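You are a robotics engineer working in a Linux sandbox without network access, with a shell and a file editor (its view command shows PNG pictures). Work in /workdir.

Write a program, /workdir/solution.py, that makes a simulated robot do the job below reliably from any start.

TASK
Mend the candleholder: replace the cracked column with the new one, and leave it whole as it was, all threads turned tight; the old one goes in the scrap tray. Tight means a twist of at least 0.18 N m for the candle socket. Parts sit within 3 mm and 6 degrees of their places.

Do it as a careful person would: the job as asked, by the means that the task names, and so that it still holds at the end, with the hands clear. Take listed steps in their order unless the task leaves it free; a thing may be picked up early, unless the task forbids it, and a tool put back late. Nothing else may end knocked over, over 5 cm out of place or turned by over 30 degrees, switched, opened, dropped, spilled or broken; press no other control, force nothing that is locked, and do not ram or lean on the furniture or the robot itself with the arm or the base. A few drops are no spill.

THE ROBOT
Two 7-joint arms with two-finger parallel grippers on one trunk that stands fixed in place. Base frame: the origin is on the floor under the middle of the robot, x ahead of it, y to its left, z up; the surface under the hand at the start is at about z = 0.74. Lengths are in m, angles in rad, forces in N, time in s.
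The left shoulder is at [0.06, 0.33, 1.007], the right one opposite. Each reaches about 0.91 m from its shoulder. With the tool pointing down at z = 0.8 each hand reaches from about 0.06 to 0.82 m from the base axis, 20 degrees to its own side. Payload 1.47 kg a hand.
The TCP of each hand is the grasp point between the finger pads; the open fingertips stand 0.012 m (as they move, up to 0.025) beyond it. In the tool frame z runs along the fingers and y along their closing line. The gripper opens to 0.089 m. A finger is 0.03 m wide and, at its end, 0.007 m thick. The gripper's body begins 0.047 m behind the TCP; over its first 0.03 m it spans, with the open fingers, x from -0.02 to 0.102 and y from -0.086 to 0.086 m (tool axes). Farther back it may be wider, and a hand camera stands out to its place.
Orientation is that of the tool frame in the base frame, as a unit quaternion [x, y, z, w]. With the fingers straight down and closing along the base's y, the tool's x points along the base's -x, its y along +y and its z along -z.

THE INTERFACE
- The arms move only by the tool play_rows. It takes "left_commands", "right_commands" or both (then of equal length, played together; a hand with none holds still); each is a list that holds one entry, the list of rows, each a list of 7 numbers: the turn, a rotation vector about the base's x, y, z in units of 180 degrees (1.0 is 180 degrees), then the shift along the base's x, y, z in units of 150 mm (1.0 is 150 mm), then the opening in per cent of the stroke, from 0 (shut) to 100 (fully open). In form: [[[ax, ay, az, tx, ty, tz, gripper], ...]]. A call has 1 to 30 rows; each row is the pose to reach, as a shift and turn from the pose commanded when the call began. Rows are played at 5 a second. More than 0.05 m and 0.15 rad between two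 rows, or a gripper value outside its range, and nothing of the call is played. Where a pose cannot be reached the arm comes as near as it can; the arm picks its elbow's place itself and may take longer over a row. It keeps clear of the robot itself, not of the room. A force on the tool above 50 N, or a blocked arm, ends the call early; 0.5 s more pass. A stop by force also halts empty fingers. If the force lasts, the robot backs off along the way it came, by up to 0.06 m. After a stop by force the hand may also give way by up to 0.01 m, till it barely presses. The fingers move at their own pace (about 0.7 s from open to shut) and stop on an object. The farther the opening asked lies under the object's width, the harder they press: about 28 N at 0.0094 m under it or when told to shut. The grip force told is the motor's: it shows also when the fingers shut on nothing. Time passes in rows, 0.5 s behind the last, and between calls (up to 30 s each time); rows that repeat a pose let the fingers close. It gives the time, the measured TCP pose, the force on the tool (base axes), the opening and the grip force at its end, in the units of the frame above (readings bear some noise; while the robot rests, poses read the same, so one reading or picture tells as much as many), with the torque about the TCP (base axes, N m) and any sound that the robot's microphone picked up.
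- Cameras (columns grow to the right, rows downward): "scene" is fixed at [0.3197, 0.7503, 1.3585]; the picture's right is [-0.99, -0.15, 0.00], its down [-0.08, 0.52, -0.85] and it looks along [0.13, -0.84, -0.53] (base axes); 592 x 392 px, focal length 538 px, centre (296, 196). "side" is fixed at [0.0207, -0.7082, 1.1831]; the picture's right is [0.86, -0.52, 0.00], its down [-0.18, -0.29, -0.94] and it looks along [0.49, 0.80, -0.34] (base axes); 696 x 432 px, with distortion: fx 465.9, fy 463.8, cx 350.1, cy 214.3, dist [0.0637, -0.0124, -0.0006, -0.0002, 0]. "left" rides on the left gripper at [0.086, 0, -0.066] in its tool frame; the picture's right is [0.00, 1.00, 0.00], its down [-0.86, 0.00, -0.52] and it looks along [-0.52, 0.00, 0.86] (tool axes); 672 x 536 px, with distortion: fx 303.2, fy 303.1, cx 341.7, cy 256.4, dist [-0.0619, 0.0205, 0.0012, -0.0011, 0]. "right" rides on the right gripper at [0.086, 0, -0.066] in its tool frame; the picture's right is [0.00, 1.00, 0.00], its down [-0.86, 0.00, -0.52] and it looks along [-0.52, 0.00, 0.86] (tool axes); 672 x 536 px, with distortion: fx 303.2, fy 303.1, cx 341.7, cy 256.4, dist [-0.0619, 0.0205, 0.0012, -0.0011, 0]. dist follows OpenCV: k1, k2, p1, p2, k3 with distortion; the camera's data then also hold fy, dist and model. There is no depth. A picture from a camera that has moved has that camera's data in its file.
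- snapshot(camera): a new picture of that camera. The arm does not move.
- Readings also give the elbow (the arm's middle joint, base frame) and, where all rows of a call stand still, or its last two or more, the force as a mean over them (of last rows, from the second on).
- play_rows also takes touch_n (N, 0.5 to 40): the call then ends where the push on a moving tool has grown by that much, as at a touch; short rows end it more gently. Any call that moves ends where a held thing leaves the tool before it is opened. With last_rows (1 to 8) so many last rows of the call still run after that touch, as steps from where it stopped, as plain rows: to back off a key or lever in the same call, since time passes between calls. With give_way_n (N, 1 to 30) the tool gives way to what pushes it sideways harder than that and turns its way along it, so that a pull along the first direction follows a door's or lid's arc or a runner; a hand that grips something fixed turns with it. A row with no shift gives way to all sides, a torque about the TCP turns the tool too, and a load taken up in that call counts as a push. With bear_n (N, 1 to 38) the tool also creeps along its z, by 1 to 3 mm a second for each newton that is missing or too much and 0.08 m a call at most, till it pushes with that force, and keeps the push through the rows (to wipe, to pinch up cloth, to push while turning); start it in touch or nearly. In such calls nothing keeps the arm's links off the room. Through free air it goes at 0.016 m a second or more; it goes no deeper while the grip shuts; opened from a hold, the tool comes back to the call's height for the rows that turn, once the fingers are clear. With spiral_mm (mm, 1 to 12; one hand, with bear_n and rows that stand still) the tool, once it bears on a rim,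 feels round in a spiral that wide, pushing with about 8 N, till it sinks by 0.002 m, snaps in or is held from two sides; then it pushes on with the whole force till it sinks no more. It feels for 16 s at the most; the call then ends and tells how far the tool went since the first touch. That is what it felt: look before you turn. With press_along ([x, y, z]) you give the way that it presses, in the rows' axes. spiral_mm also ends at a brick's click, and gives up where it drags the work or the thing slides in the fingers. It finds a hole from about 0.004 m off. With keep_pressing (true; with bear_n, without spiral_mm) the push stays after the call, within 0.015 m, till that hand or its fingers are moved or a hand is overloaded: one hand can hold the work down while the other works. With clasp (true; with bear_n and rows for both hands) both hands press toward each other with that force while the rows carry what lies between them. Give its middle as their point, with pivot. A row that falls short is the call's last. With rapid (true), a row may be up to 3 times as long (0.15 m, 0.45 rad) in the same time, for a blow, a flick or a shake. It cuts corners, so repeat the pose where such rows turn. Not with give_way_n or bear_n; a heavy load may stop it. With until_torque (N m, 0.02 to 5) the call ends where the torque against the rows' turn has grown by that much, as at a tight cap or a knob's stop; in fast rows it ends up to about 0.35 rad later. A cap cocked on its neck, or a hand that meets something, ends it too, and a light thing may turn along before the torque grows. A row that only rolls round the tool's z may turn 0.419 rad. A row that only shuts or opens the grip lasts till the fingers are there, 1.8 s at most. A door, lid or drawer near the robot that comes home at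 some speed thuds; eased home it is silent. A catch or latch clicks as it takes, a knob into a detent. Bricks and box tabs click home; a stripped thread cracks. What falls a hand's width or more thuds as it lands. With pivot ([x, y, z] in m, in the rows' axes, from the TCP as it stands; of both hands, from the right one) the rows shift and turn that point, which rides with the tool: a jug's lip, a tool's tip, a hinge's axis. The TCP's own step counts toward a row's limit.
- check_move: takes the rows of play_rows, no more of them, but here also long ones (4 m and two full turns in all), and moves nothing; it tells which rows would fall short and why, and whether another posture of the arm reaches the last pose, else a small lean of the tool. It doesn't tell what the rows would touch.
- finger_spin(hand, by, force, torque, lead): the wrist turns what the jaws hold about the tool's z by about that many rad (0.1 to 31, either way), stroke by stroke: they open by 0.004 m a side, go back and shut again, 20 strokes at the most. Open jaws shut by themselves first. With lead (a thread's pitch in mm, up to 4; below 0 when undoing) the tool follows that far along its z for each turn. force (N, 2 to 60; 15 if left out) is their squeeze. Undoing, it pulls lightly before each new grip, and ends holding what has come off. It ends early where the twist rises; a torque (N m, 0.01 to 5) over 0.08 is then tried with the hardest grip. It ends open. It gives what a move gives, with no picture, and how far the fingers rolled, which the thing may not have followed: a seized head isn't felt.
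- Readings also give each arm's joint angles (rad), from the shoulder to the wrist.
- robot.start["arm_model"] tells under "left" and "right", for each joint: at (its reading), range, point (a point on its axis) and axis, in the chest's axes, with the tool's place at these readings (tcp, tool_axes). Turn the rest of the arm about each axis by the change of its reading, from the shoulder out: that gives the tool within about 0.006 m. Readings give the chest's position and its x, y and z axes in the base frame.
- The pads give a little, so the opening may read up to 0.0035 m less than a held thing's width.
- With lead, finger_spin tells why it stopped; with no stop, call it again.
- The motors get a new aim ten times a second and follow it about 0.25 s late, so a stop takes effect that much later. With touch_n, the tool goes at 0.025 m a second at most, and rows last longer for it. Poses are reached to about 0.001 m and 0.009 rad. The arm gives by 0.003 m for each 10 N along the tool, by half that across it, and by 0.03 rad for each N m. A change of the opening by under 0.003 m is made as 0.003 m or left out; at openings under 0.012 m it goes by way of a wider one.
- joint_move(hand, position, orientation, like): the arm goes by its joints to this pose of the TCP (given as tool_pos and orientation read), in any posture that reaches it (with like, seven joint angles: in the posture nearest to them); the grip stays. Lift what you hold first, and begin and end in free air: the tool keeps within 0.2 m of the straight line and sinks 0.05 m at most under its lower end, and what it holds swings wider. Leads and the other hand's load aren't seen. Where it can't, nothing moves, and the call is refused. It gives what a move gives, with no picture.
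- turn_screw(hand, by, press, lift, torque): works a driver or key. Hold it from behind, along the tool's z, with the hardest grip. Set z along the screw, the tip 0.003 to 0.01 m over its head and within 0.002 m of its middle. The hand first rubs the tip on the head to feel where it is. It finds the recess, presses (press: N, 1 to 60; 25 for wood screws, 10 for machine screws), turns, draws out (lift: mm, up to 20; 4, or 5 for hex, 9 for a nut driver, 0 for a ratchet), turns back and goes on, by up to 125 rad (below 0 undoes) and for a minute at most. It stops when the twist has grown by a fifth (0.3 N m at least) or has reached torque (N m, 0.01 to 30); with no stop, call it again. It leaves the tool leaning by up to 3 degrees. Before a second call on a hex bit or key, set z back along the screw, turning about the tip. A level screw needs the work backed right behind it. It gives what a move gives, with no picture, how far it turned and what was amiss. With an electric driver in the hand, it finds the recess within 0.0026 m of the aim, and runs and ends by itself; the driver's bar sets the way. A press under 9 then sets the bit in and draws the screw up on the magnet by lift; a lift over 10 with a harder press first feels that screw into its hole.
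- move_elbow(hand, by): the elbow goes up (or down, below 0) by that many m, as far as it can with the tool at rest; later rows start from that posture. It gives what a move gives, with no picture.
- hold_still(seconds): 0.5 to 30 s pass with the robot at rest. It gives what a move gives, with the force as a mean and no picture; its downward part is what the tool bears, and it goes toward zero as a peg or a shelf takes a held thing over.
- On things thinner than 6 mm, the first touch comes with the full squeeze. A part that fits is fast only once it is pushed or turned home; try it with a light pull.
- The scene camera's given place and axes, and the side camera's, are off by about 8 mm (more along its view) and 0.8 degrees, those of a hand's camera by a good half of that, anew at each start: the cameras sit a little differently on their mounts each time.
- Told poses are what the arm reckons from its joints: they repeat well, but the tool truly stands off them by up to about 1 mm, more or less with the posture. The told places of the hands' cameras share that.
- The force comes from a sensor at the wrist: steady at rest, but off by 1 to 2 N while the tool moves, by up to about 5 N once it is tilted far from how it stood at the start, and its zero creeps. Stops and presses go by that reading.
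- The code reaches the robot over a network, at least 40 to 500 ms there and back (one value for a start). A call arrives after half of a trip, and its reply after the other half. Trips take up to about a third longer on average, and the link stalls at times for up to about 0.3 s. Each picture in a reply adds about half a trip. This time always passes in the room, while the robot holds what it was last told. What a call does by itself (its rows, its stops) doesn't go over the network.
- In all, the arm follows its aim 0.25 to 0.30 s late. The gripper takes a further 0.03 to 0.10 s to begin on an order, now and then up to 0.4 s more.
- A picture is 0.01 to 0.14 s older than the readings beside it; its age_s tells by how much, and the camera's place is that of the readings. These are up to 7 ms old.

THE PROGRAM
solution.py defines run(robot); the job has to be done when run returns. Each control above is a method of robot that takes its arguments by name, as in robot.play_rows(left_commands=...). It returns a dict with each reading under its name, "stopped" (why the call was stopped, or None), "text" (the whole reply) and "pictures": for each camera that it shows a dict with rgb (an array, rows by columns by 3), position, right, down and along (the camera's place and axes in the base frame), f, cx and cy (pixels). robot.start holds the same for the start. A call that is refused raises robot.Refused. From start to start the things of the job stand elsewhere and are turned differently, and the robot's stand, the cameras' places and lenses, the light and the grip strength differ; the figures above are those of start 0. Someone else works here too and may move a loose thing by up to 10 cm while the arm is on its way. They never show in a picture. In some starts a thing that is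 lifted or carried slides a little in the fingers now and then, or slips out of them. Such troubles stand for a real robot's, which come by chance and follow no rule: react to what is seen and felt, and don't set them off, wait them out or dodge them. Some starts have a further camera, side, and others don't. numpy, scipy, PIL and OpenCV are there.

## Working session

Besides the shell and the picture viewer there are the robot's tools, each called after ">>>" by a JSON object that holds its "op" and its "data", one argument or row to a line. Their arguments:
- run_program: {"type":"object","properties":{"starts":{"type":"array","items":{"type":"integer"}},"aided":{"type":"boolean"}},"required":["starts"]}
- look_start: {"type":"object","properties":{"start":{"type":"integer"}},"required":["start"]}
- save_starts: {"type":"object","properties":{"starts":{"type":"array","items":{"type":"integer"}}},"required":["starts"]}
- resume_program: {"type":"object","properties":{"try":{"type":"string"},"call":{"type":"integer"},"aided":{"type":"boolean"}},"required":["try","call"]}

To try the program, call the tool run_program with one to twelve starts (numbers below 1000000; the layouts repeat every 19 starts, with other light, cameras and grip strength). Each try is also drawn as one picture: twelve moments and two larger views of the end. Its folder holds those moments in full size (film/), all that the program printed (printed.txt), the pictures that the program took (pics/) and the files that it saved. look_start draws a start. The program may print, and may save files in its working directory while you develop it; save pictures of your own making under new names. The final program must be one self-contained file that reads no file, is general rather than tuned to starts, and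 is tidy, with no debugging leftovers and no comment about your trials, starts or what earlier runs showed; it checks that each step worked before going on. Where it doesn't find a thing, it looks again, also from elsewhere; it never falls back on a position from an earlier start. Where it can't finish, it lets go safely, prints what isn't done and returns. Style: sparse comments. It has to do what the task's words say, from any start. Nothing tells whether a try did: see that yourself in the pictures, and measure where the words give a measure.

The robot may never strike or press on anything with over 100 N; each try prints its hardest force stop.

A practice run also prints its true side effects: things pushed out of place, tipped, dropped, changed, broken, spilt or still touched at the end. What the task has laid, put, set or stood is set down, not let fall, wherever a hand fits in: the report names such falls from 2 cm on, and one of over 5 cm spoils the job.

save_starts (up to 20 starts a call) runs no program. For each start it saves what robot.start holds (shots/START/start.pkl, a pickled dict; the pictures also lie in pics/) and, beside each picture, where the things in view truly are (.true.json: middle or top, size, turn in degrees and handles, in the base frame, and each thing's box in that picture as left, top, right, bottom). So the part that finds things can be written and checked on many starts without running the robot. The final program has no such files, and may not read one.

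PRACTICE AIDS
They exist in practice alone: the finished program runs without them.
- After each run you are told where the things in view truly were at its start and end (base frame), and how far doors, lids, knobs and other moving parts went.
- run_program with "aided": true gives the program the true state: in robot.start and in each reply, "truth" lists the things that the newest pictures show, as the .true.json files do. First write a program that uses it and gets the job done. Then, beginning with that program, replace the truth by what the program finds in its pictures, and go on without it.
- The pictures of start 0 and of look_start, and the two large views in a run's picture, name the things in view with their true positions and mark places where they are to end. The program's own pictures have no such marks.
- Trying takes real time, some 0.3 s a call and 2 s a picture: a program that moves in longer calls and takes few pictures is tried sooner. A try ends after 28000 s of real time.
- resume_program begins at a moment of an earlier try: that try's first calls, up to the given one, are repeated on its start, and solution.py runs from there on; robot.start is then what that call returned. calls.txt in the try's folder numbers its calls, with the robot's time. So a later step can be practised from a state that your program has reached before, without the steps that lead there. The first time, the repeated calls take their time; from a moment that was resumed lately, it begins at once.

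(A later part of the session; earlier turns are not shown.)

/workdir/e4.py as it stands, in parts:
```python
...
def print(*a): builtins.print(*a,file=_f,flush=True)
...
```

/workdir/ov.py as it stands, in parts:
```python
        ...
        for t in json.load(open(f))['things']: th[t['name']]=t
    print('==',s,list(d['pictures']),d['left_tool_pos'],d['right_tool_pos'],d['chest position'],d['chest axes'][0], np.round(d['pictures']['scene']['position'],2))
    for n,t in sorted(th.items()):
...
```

View /workdir/v/s.jpg

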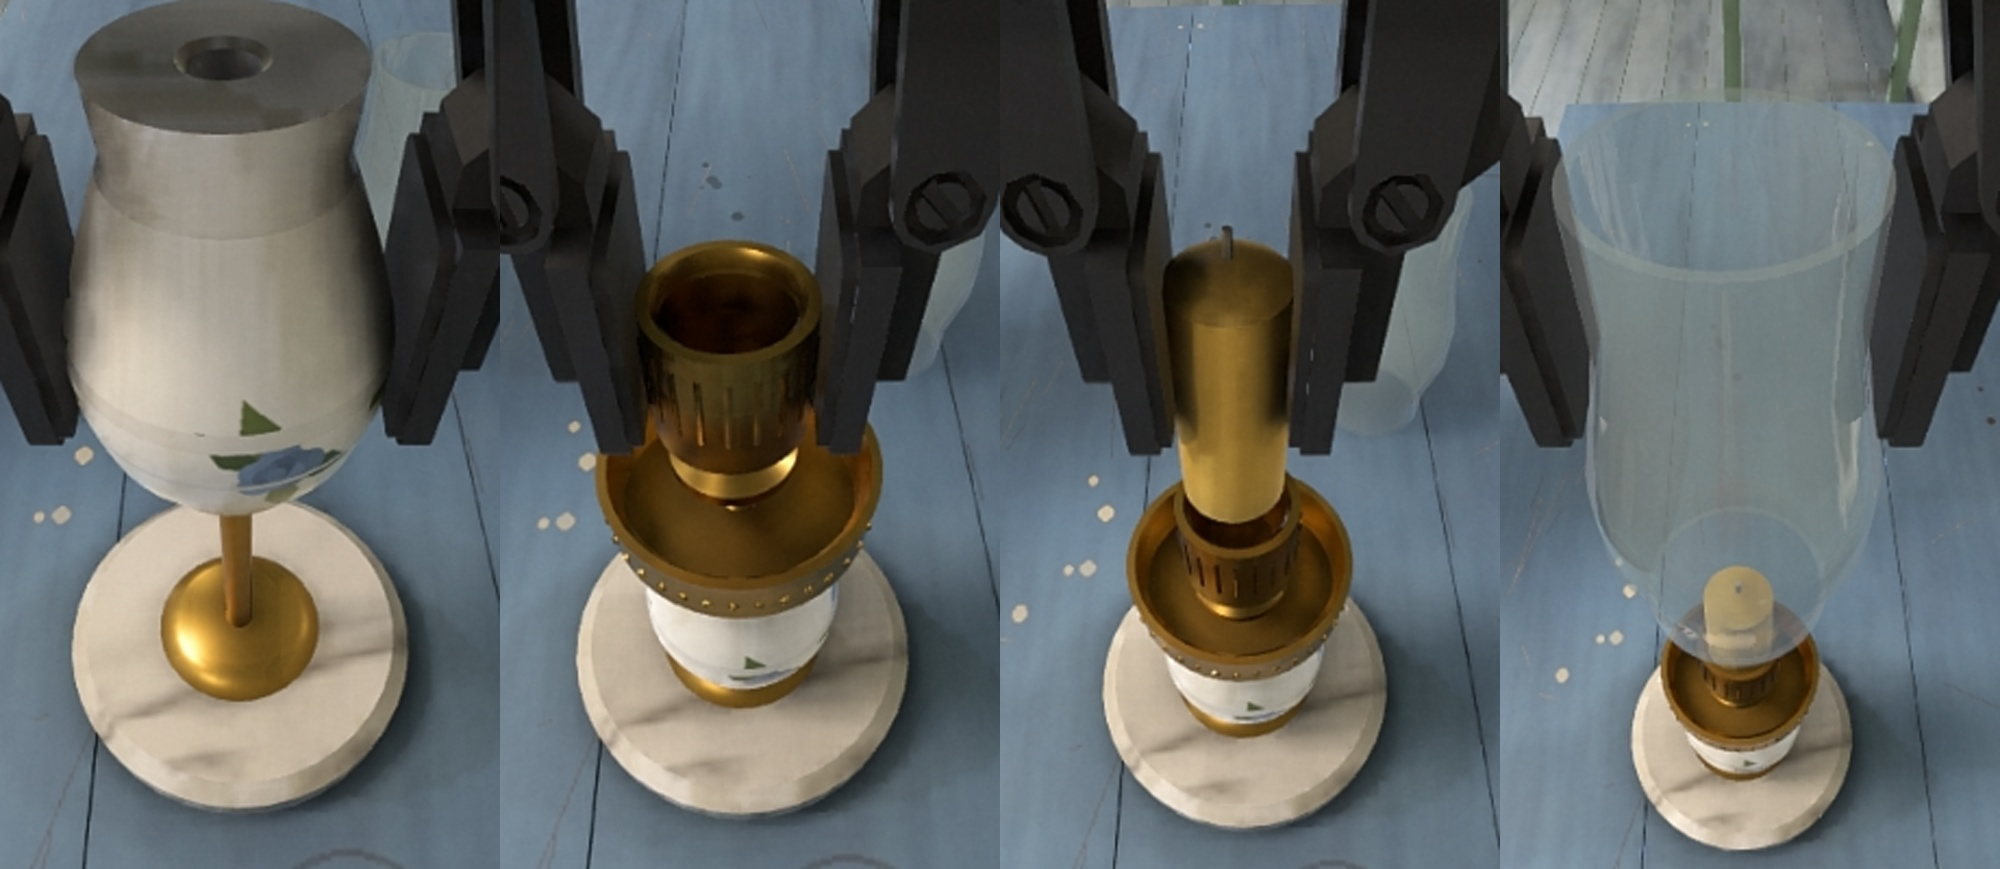

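```bash
cd /workdir; mkdir -p src; cat > src/a_vis.py <<'E'
class View:
    """A hand camera's picture, with the camera's place corrected by the mount's measured error."""

    def __init__(self, picture, mount, opening):
        self.rgb = np.asarray(picture['rgb'], np.float32)
        self.size = np.array(self.rgb.shape[1::-1])
        told = np.column_stack([picture[k] for k in ('right', 'down', 'along')])
        self.told = np.array(picture['position'], float), Rot.from_matrix(told).as_matrix()
        self.focal = np.array([picture['f'], picture.get('fy', picture['f'])], float)
        self.centre = np.array([picture['cx'], picture['cy']], float)
        self.dist = np.array(picture.get('dist', np.zeros(5)), float)
        self.opening = opening
        self.set_mount(mount)
        self.measure_colours()

    def set_mount(self, mount):
        place, axes = self.told
        self.eye = place + axes @ mount[:3]
        self.axes = axes @ Rot.from_rotvec(mount[3:]).as_matrix()

    def measure_colours(self):
        soft = cv2.GaussianBlur(self.rgb, (0, 0), 0.7)
        red, green, blue = cv2.split(soft)
        ratio = (red + 4) / (blue + 4)
        bluish = (blue > 45) & (blue > 0.9 * green) & (ratio < 0.9)
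        if bluish.sum() < 500:
            bluish = ratio <= np.percentile(ratio, 5)
        k, level = np.median(ratio[bluish]), np.median(blue[bluish])
        # warm is zero on the table in light and shade alike; tint is zero there and one on white
        self.warm = (red - k * blue) / level / (1 - k)
        self.tint = (ratio - k) / (1 - k)
        self.light = (red + green + blue) / 3 / level
        self.redness = (red - green) / (red + green + 8)

    def project(self, points):
        c = (points - self.eye) @ self.axes
        n = c[..., :2] / np.maximum(c[..., 2:], 0.25 * np.hypot(c[..., :1], c[..., 1:2]) + 1e-6)
        x, y = n[..., 0], n[..., 1]
        k1, k2, p1, p2, k3 = self.dist
        r2 = np.minimum(x * x + y * y, 3.0)
        radial = 1 + r2 * (k1 + r2 * (k2 + r2 * k3))
        u = x * radial + 2 * p1 * x * y + p2 * (r2 + 2 * x * x)
        v = y * radial + p1 * (r2 + 2 * y * y) + 2 * p2 * x * y
        return np.stack([u, v], -1) * self.focal + self.centre

    def inside(self, px, margin=3):
        return np.all((px >= margin) & (px < self.size - 1 - margin), -1)


def sample(image, px):
    flat = px.reshape(-1, 2)
    return ndimage.map_coordinates(image, [flat[:, 1], flat[:, 0]], order=1, mode='nearest').reshape(px.shape[:-1])


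def unit(v):
    return v / np.maximum(np.linalg.norm(v, axis=-1, keepdims=True), 1e-12)


def pierces(profile, base, axis, eye, points, start, stop, grow):
    """Whether the line of sight through each point passes through the turned solid."""
    t = np.arange(start, stop, 0.002)
    q = points[:, None] + unit(eye - points)[:, None] * t[:, None] - base
    z = q @ axis
    radius = np.sqrt(np.maximum((q * q).sum(-1) - z * z, 0))
    within = (z > profile[0, 1] - grow) & (z < profile[-1, 1] + grow)
    return np.any(within & (radius < np.interp(z, profile[:, 1], profile[:, 0]) + grow), 1)


def sight_frame(base, axis, eye):
    rel = eye - base
    height = rel @ axis
    out = rel - height * axis + 1e-7 * np.cross(axis, [0.6, 0.7, 0.4])
    return height, np.linalg.norm(out), np.array([unit(out), np.cross(axis, unit(out)), axis])


def outline(profile, base, axis, eye, step=0.002):
    """Points on the silhouette of a turned solid, with its direction there."""
    height, far, frame = sight_frame(base, axis, eye)
    r, z = np.vstack([[0, profile[0, 1]], profile, [0, profile[-1, 1]]]).T
    dr, dz = np.diff(r), np.diff(z)
    cos = (r[:-1] * dz + dr * (height - z[:-1])) / (far * np.maximum(dz, 1e-9))
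    angle = np.arccos(np.clip(cos, -1, 1))
    path = np.column_stack([np.repeat(r, 2)[1:-1], np.repeat(z, 2)[1:-1], np.repeat(angle, 2)])
    d = np.diff(path, axis=0)
    length = np.sqrt(d[:, 0] ** 2 + d[:, 1] ** 2 + (path[1:, 0] * d[:, 2]) ** 2)
    length[::2] *= np.abs(cos) < 1
    run = np.r_[0, np.cumsum(length + 1e-12)]
    s = np.arange(step / 2, run[-1], step)
    ends = []
    for at in (s, s + 1e-6):
        pr, pz, pa = (np.interp(at, run, column) for column in path.T)
        half = np.column_stack([pr * np.cos(pa), pr * np.sin(pa), pz])
        ends.append(np.vstack([half, half * [1, -1, 1]]) @ frame + base)
    tangent = unit(ends[1] - ends[0]) * np.repeat([1, -1], len(s))[:, None]
    keep = ~pierces(profile, base, axis, eye, ends[0], -0.08, 0.08, -0.00015)
    return ends[0][keep], tangent[keep]


def ring(radius, z, base, axis, eye, step=0.002):
    """Points on a circle round the axis, running the same way as an outline."""
    height, _, frame = sight_frame(base, axis, eye)
    a = np.linspace(0, 2 * np.pi, max(16, int(2 * np.pi * radius / step)), endpoint=False)
    points = np.column_stack([radius * np.cos(a), radius * np.sin(a), np.full(len(a), z)])
    tangent = np.column_stack([-np.sin(a), np.cos(a), 0 * a]) * np.sign(height - z)
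    return points @ frame + base, tangent @ frame


def in_picture(view, points, tangent):
    """Pixels of contour points and the outward normals there."""
    px = view.project(points)
    along = unit(view.project(points + 1e-4 * tangent) - px)
    return px, along[..., ::-1] * [-1, 1]


def find_edges(image, px, normal, reach):
    """Where the image falls off most steeply along each normal, and by how much."""
    t = np.arange(-reach - 2, reach + 2.01, 0.5)
    line = px[:, None] + normal[:, None] * t[:, None]
    side = normal[:, None, ::-1] * [-1, 1]
    values = sum(sample(image, line + side * s) for s in (-1.2, 0, 1.2)) / 3
    fall = values[:, :-4] - values[:, 4:]
    t = t[2:-2]
    best = 1 + np.argmax((fall * np.exp(-0.5 * (t / reach) ** 2))[:, 1:-1], 1)
    a, b, c = (fall[np.arange(len(px)), best + k] for k in (-1, 0, 1))
    shift = np.clip(0.5 * (a - c) / np.minimum(a - 2 * b + c, -1e-6), -1, 1)
    return t[best] + 0.5 * shift, b
E
cat > dev.py <<'E'
import numpy as np, cv2, pickle, glob, sys
from scipy import ndimage
from scipy.optimize import least_squares
from scipy.spatial.transform import Rotation as Rot
np.set_printoptions(precision=2,suppress=True,linewidth=200)
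exec(open('src/a_vis.py').read())
UP=np.array([0,0,1.])
NAMES=dict(chim='glass chimney',cand='beeswax stub',sock='candle socket',gall='brass gallery',old='cracked column',new='new column',foot='marble foot',tray='scrap tray')
def load(run):
    out=[]
    for f in sorted(glob.glob(run+'/snap_*.pkl')):
        d=pickle.load(open(f,'rb')); v=View(d,np.zeros(6),d['read']['left_gripper_width']); v.tag=f.split('left_')[1][:-4]
        v.T={t['name']:t for t in d['truth']}; v.read=d['read']; out.append(v)
    return out
def tbase(v,k):
    t=v.T[NAMES[k]]; z=t['foot_top_z'][0]
    return np.array([*t['centre'][:2],z])
RUNS=['runs/010_start%d'%i for i in (1,2,3)]+['runs/011_start%d'%i for i in range(4,10)]
E
cat > t1.py <<'E'
from dev import *
rows=[]
for r in RUNS[::2]+RUNS[1:2]:
    V=load(r); v=[v for v in V if v.tag=='hov_old'][0]
    print(r, [ (round(float(np.median(v.tint)),2)) for v in V[:3]], v.rgb[100:140,20:100].reshape(-1,3).mean(0), v.rgb[100:140,20:100].reshape(-1,3).std(0))
    c=lambda a:cv2.cvtColor(np.clip(a,0,255).astype(np.uint8),cv2.COLOR_GRAY2BGR)
    rows.append(cv2.resize(np.vstack([v.rgb[:,:,::-1].astype(np.uint8),c(v.warm*100+60),c(v.tint*100+60)]),None,fx=.45,fy=.45,interpolation=cv2.INTER_AREA))
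cv2.imwrite('v/s.jpg',np.hstack(rows))
E
python3 t1.py
```

```text
runs/010_start1 [0.83, 0.14, 0.28] [104.95  48.36  40.33] [7.   3.15 2.84]
runs/010_start3 [1.01, 1.07, 0.68] [77.27 89.43 97.71] [6.34 6.97 7.3 ]
runs/011_start5 [0.79, 0.18, 0.18] [ 87.76 103.13 116.57] [4.97 6.47 7.38]
runs/011_start7 [0.77, 0.85, 0.69] [105.85 125.11 142.68] [5.66 6.38 6.97]
runs/011_start9 [0.69, 0.95, 0.08] [144.99 137.25 124.38] [40.43 39.26 38.39]
runs/010_start2 [0.79, 0.35, 0.24] [145.71 140.09 128.98] [39.15 37.39 36.34]
```

View /workdir/v/s.jpg

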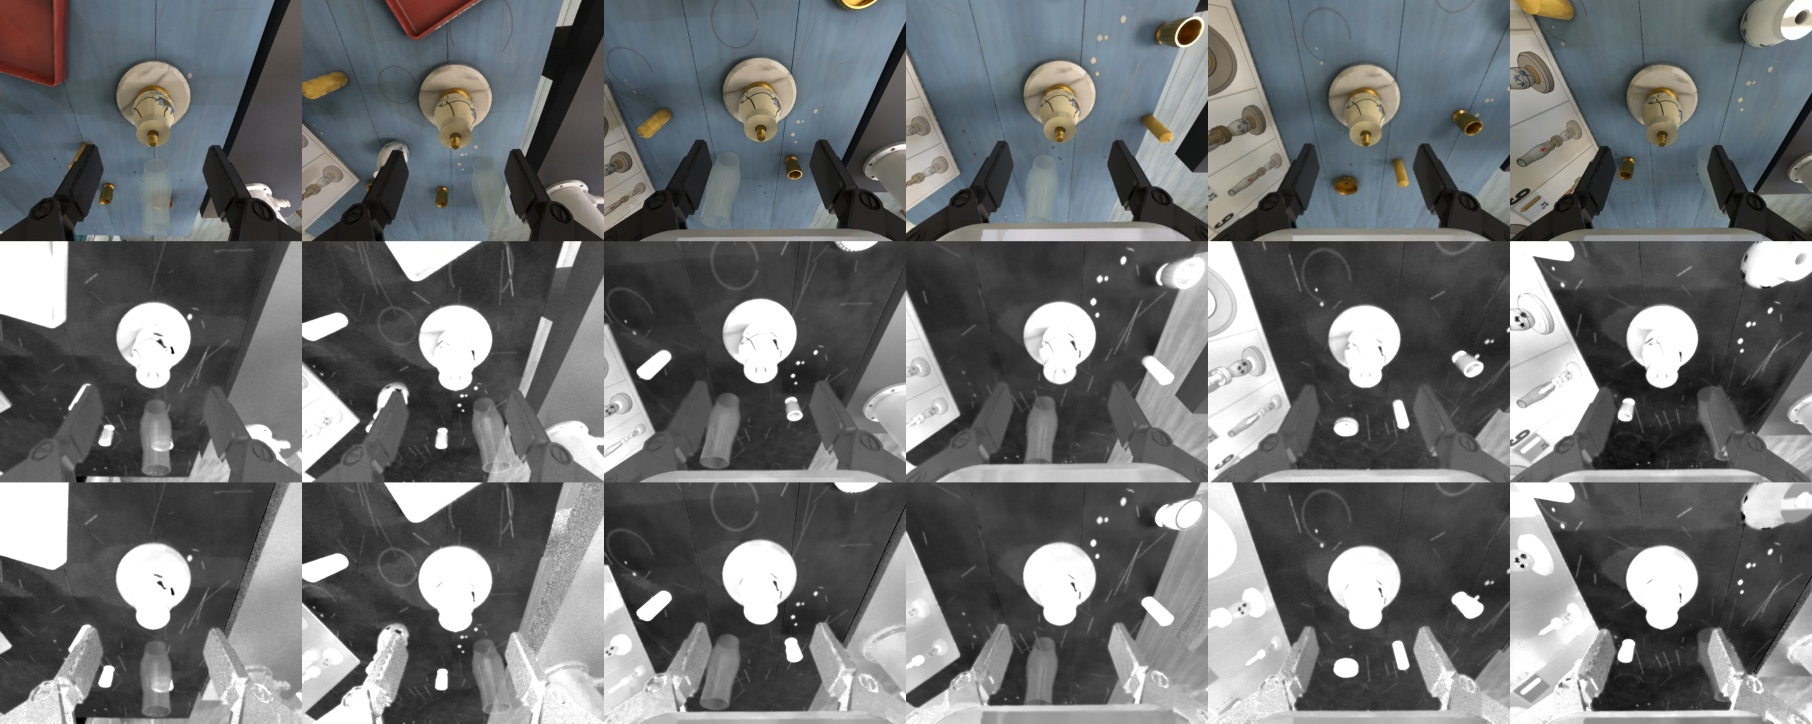

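```bash
cd /workdir; cat >> dev.py <<'E'
STACK=np.array([[.026,.02],[.028,.06],[.02,.095],[.031,.098],[.031,.115],[.033,.15],[.027,.2],[.027,.223]])
def tool(v):
    return np.array(v.read['left_tool_pos']),Rot.from_quat(v.read['left_orientation'])
def ext(w): return .012+np.sqrt(.055**2-(.0355-(.089-w)/2)**2)-.042
def handmask(v,grow=0.002):
    p,R=tool(v); m=np.zeros(v.rgb.shape[:2],np.uint8); w=v.opening/2; e=ext(v.opening)
    for s in(-1,1):
      for (y0,y1,z0,z1) in [(w,w+.008,e,e-.06),(w,w+.018,e-.015,e-.06),(w+.002,w+.04,e-.04,-.08)]:
        P=np.array([[x,s*y,z] for x in(-.016-grow,.016+grow) for y in(y0-grow,y1+grow) for z in(z0+grow,z1)])
        cv2.fillConvexPoly(m,cv2.convexHull(v.project(R.apply(P)+p).astype(np.int32)),1)
    m[485:]=1
    return m
E
cat > t2.py <<'E'
from dev import *
def calib(V,sel,free_rz,verbose=False,rz=(.056,.757)):
    vs=[v for v in V if sel(v)]
    x=np.r_[np.zeros(6),tbase(vs[0],'foot')[:2],rz]
    for reach in (14,8,4,2,2):
        obs=[]
        for v in vs:
            v.set_mount(x[:6]); b=np.array([*x[6:8],.74])
            P,T=ring(x[8],x[9]-.74,b,UP,v.eye)
            px,n=in_picture(v,P,T)
            ok=~pierces(STACK,b,UP,v.eye,P,0,.25,.002)&v.inside(px)&(sample(handmask(v),px)==0)
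            o,s=find_edges(v.warm,px,n,reach); ok&=s>0.15
            obs.append((v,unit((P-b)*[1,1,0])[ok],(px+n*o[:,None])[ok],n[ok]))
        def res(x,per=False):
            out=[]
            for v,u,t,n in obs:
                v.set_mount(x[:6]); out.append(((v.project(np.array([*x[6:8],x[9]])+u*x[8])-t)*n).sum(1))
            if per: return out
            return np.concatenate(out+[x[:3]/.02,x[3:6]/.03,(x[8:]-rz)/(0.01 if free_rz else 1e-6)])
        x=least_squares(res,x,loss='soft_l1',f_scale=.3,x_scale=1e-3).x
    r=res(x,True)
    return x,[round(float(np.median(abs(a))),2) for a in r]
if __name__=='__main__':
  out={}
  for r in RUNS:
    V=load(r); t0=tbase(V[2],'foot')
    x,e=calib(V[:34],lambda v:v.tag in('cal','hov_chim','at_chim','hov_cand','at_cand','hov_sock'),True)
    print(r[-6:],x[:3]*1e3,np.degrees(x[3:6]),(x[6:8]-t0[:2])*1e3,x[8:]*1e3,e)
    out[r]=x
  pickle.dump(out,open('cal.pkl','wb'))
E
python3 t2.py
```

```text
start1 [-0.03 -0.48  1.55] [ 0.34  0.13 -0.31] [0.74 0.19] [ 56.5  755.93] [0.16, 0.07, 0.12, 0.16, 0.12, 0.09, 0.16, 0.14, 0.16, 0.14]
start2 [ 2.46 -5.42 -7.57] [-0.52  0.15  0.39] [-0.   -0.57] [ 56.36 756.13] [0.16, 0.12, 0.12, 0.12, 0.09, 0.09, 0.17, 0.09, 0.15, 0.12]
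start3 [-0.27 -7.75 -0.29] [-0.45 -0.07  0.48] [ 1.48 -0.09] [ 56.38 755.19] [0.15, 0.16, 0.11, 0.19, 0.1, 0.09, 0.1, 0.08, 0.13, 0.22]
start4 [-3.54 -3.94 14.22] [-0.51  0.36 -0.43] [1.54 0.78] [ 56.53 753.81] [0.11, 0.14, 0.12, 0.09, 0.24, 0.16, 0.31, 0.14, 0.18, 0.17]
start5 [-1.49  2.38  1.65] [ 0.04  0.   -0.16] [-0.76 -0.48] [ 56.06 756.03] [0.15, 0.12, 0.12, 0.11, 0.09, 0.1, 0.19, 0.08, 0.09, 0.14]
start6 [  0.08  -0.96 -10.93] [-0.27  0.36  0.07] [-0.23 -1.74] [ 56.68 755.28] [0.2, 0.19, 0.23, 0.09, 0.13, 0.14, 0.09, 0.09, 0.14, 0.1]
start7 [-1.02 -0.27 -4.  ] [-0.16  0.3   0.24] [ 0.24 -1.  ] [ 56.34 756.09] [0.11, 0.06, 0.21, 0.16, 0.11, 0.09, 0.08, 0.11, 0.17, 0.08]
start8 [ 3.78 -3.34 -5.27] [0.19 0.55 0.43] [0.12 0.31] [ 56.27 755.8 ] [0.09, 0.08, 0.11, 0.11, 0.12, 0.11, 0.14, 0.15, 0.13, 0.12]
start9 [-3.84 -0.99 -4.48] [ 0.34 -0.    0.09] [-0.43  0.93] [ 56.54 755.68] [0.22, 0.11, 0.11, 0.15, 0.14, 0.1, 0.13, 0.1, 0.15, 0.11]
```

```bash
cd /workdir; cat > t3.py <<'E'
from dev import *
from t2 import calib
from scipy.spatial import cKDTree
import t2
PROF=dict(
 new=[(17,0),(21,5),(25,13),(27,24),(25.5,36),(21,48),(16,60),(17.5,70)],
 gall=[(29,0),(30,4),(30,13),(30,17)],
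 sock=[(12,0),(12,2),(9,7),(13,11),(15,16),(15,40)],
 cand=[(10,0),(11,2),(11,58),(9,60)],
 chim=[(25,0),(25,12),(29,26),(32,45),(30,65),(25,90),(24,105),(25.5,120)])
CAL={};data={k:[] for k in PROF}
for r in RUNS:
    V=load(r)
    x,e=calib(V[:34],lambda v:v.tag in('cal','hov_chim','at_chim','hov_cand','at_cand','hov_sock'),False,rz=(.0563,.756))
    x2,e=calib(V[:34],lambda v:v.tag in('cal','hov_chim'),False,rz=(.0563,.756))
    v=V[8];p,R=tool(v)
    def where(m):
        v.set_mount(m[:6]); return (p+R.apply([0,0,.03])-v.eye)@v.axes
    print(r[-6:],x[:3]*1e3,np.degrees(x[3:6]),'d',(x2-x)[:3]*1e3,np.degrees((x2-x)[3:6]),'tcp',(where(x)-where(x2))*1e3)
    CAL[r]=x
pickle.dump(CAL,open('cal.pkl','wb'));pickle.dump(PROF,open('prof0.pkl','wb'))
E
python3 t3.py; cat > t4.py <<'E'
from dev import *
from scipy.spatial import cKDTree
CAL=pickle.load(open('cal.pkl','rb'));PROF=pickle.load(open('prof0.pkl','rb'))
k=sys.argv[1]; prof=np.array(PROF[k] if len(sys.argv)<3 else eval(sys.argv[2]),float)/1e3
items=[]
for r in [RUNS[i] for i in (1,4,7,8)]:
    V=load(r); grp=[]
    for v in V:
        v.set_mount(CAL[r][:6])
        if NAMES[k] not in v.T: continue
        b=tbase(v,k)
        if abs(b[2]-.74)>.0005 or v.read['left_grip_force']>5 and v.tag.endswith(k): continue
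        d=np.linalg.norm(b-v.eye); px=v.project(b+[0,0,prof[-1,1]/2])
        if v.inside(px,40) and d<(.33 if k!='chim' else .42): grp.append((d,v,b))
    b0=grp[-1][2]; grp=[g for g in grp if np.linalg.norm(g[2]-b0)<.0015]
    grp.sort(key=lambda g:g[0]); grp=grp[:7]
    items.append([[g[1] for g in grp],b0.copy()])
print([len(i[0]) for i in items])
x=np.r_[prof.ravel(),np.concatenate([i[1][:2] for i in items])];n=prof.size;x0=x.copy()
def P_(x):
    p=x[:n].reshape(-1,2).copy();p[0,1]=0;p[-1,1]=prof[-1,1];return p
for reach in (8,5,3,2,2):
    obs=[]
    for j,(vs,b) in enumerate(items):
        b=np.array([*x[n+2*j:n+2*j+2],.74])
        for v in vs:
            P,T=outline(P_(x),b,UP,v.eye,.0015);px,nn=in_picture(v,P,T)
            o,s=find_edges(v.warm,px,nn,reach); q=px+nn*o[:,None]
            ok=v.inside(px)&(sample(handmask(v),px)==0)&(s>(.12 if k=='chim' else .25))&(sample(v.tint,q+4*nn)<.3)
            if ok.sum()>10: obs.append((j,v,q[ok]))
    def res(x):
        out=[]
        for j,v,q in obs:
            P,T=outline(P_(x),np.array([*x[n+2*j:n+2*j+2],.74]),UP,v.eye,.001);px,nn=in_picture(v,P,T)
            i=cKDTree(px).query(q)[1]; out.append(((q-px[i])*nn[i]).sum(1))
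        return np.concatenate(out+[(x-x0)[:n]/.003])
    for it in range(2):
        r=res(x);J=np.array([(res(x+1e-4*e)-r)/1e-4 for e in np.eye(len(x))]).T
        w=1/np.sqrt(1+(r/(.25*reach))**2); w[-n:]=1
        x=x-np.linalg.lstsq(J*w[:,None],r*w,rcond=None)[0]
    print(reach,np.median(abs(r)),np.percentile(abs(r),90))
print(k,[tuple(a) for a in np.round(P_(x)*1e3,1).tolist()],(x-x0)[n:]*1e3)
ims=[]
for j,v,q in [o for o in obs if o[0]==1][:6]:
    P,T=outline(P_(x),np.array([*x[n+2*j:n+2*j+2],.74]),UP,v.eye,.002);px,nn=in_picture(v,P,T)
    c=(px.max(0)+px.min(0))/2;s=300/(np.ptp(px,axis=0).max()+16)
    M=np.array([[s,0,150-s*c[0]],[0,s,150-s*c[1]]]);im=cv2.warpAffine(v.rgb[:,:,::-1].astype(np.uint8),M,(300,300),flags=cv2.INTER_CUBIC)
    for p in px: cv2.circle(im,tuple(np.round((p-c)*s+150).astype(int).tolist()),1,(0,0,255),-1)
    ims.append(im)
cv2.imwrite(f'v/p_{k}.png',np.hstack(ims+[ims[0]*0]*(6-len(ims))))
E
(for k in new gall sock; do python3 t4.py $k; done > o1.txt 2>&1 &  for k in cand chim; do python3 t4.py $k; done > o2.txt 2>&1; wait); grep -v "^[853] " o1.txt o2.txt -h; python3 -c "
import cv2,numpy as np
cv2.imwrite('v/s.jpg',np.vstack([cv2.imread(f'v/p_{k}.png') for k in 'new gall sock cand chim'.split()])[:,:1500])"
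```

```text
start1 [-0.03 -0.82  2.39] [ 0.29  0.13 -0.32] d [-0.33  0.64 -0.2 ] [0.09 0.05 0.01] tcp [-0.23  0.44 -0.16]
start2 [ 2.47 -5.65 -7.23] [-0.55  0.15  0.38] d [-0.95  1.56 -0.14] [0.23 0.14 0.11] tcp [-0.68  1.02 -0.01]
start3 [-0.25 -7.1  -0.49] [-0.38 -0.07  0.49] d [0.84 2.6  0.01] [ 0.4  -0.12 -0.12] tcp [0.64 1.68 0.23]
start4 [-3.65 -2.61 13.56] [-0.42  0.37 -0.44] d [4.13 3.94 0.2 ] [ 0.64 -0.62 -0.49] tcp [3.07 2.68 0.51]
start5 [-1.56  2.96  0.63] [ 0.13  0.01 -0.16] d [-3.55  2.62 -0.23] [0.4  0.52 0.33] tcp [-2.52  1.75 -0.14]
start6 [ 0.15 -1.44 -9.78] [-0.38  0.36  0.03] d [-5.24  2.    0.16] [0.31 0.74 0.53] tcp [-3.68  1.3   0.23]
start7 [-1.02 -0.43 -3.78] [-0.18  0.3   0.24] d [-0.79  0.91 -0.08] [0.14 0.11 0.07] tcp [-0.55  0.59 -0.02]
start8 [ 3.78 -3.06 -5.56] [0.22 0.55 0.43] d [ 0.73  2.37 -0.3 ] [ 0.35 -0.11 -0.1 ] tcp [ 0.55  1.55 -0.15]
start9 [-3.84 -1.19 -3.58] [ 0.3  -0.    0.09] d [-1.79  1.44  0.06] [0.22 0.26 0.18] tcp [-1.27  0.96  0.12]
[7, 4, 4, 3]
2 0.38864884744430944 1.4688693587379933
2 0.3811622106859705 1.4414578576321306
new [(16.2, 0.0), (21.1, 5.9), (25.0, 13.2), (27.4, 24.3), (26.4, 34.9), (21.5, 48.7), (15.8, 61.6), (17.4, 70.0)] [-0.76 -1.19 -0.33  0.58 -0.3  -0.31  0.24  1.34]
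[4, 5, 3, 3]
2 0.47098070187744956 1.3937792329825331
2 0.4654809539084487 1.4279429919661046
gall [(28.0, 0.0), (30.0, 6.2), (30.3, 15.0), (30.5, 17.0)] [-0.63 -0.98 -0.51  0.12  0.36 -0.04  0.48  1.02]
[5, 7, 3, 7]
2 0.49353547144373594 1.091631043013257
2 0.4860129130340959 1.052186496568146
sock [(7.4, 0.0), (13.4, 3.4), (7.7, 7.9), (13.4, 13.1), (15.0, 21.6), (14.8, 40.0)] [-0.08  0.26 -0.49  0.13  0.1   0.56 -0.27  0.91]
[7, 7, 7, 7]
2 0.27268872728224125 0.8135903737208808
2 0.2777099640986251 0.8379526887633669
cand [(7.8, 0.0), (11.0, 5.8), (10.4, 57.9), (7.2, 60.0)] [-0.79 -1.4  -0.52 -0.8   0.41 -1.41 -0.26 -0.04]
[7, 7, 7, 4]
2 0.9710535698210636 2.336364834730378
2 0.9592873270599557 2.249129390163413
chim [(25.2, 0.0), (25.1, 12.3), (29.0, 26.2), (32.1, 44.1), (30.0, 65.0), (25.0, 90.1), (24.0, 105.4), (24.0, 120.0)] [-0.42 -0.41 -0.27 -0.58  0.55 -0.   -0.15  0.49]
```

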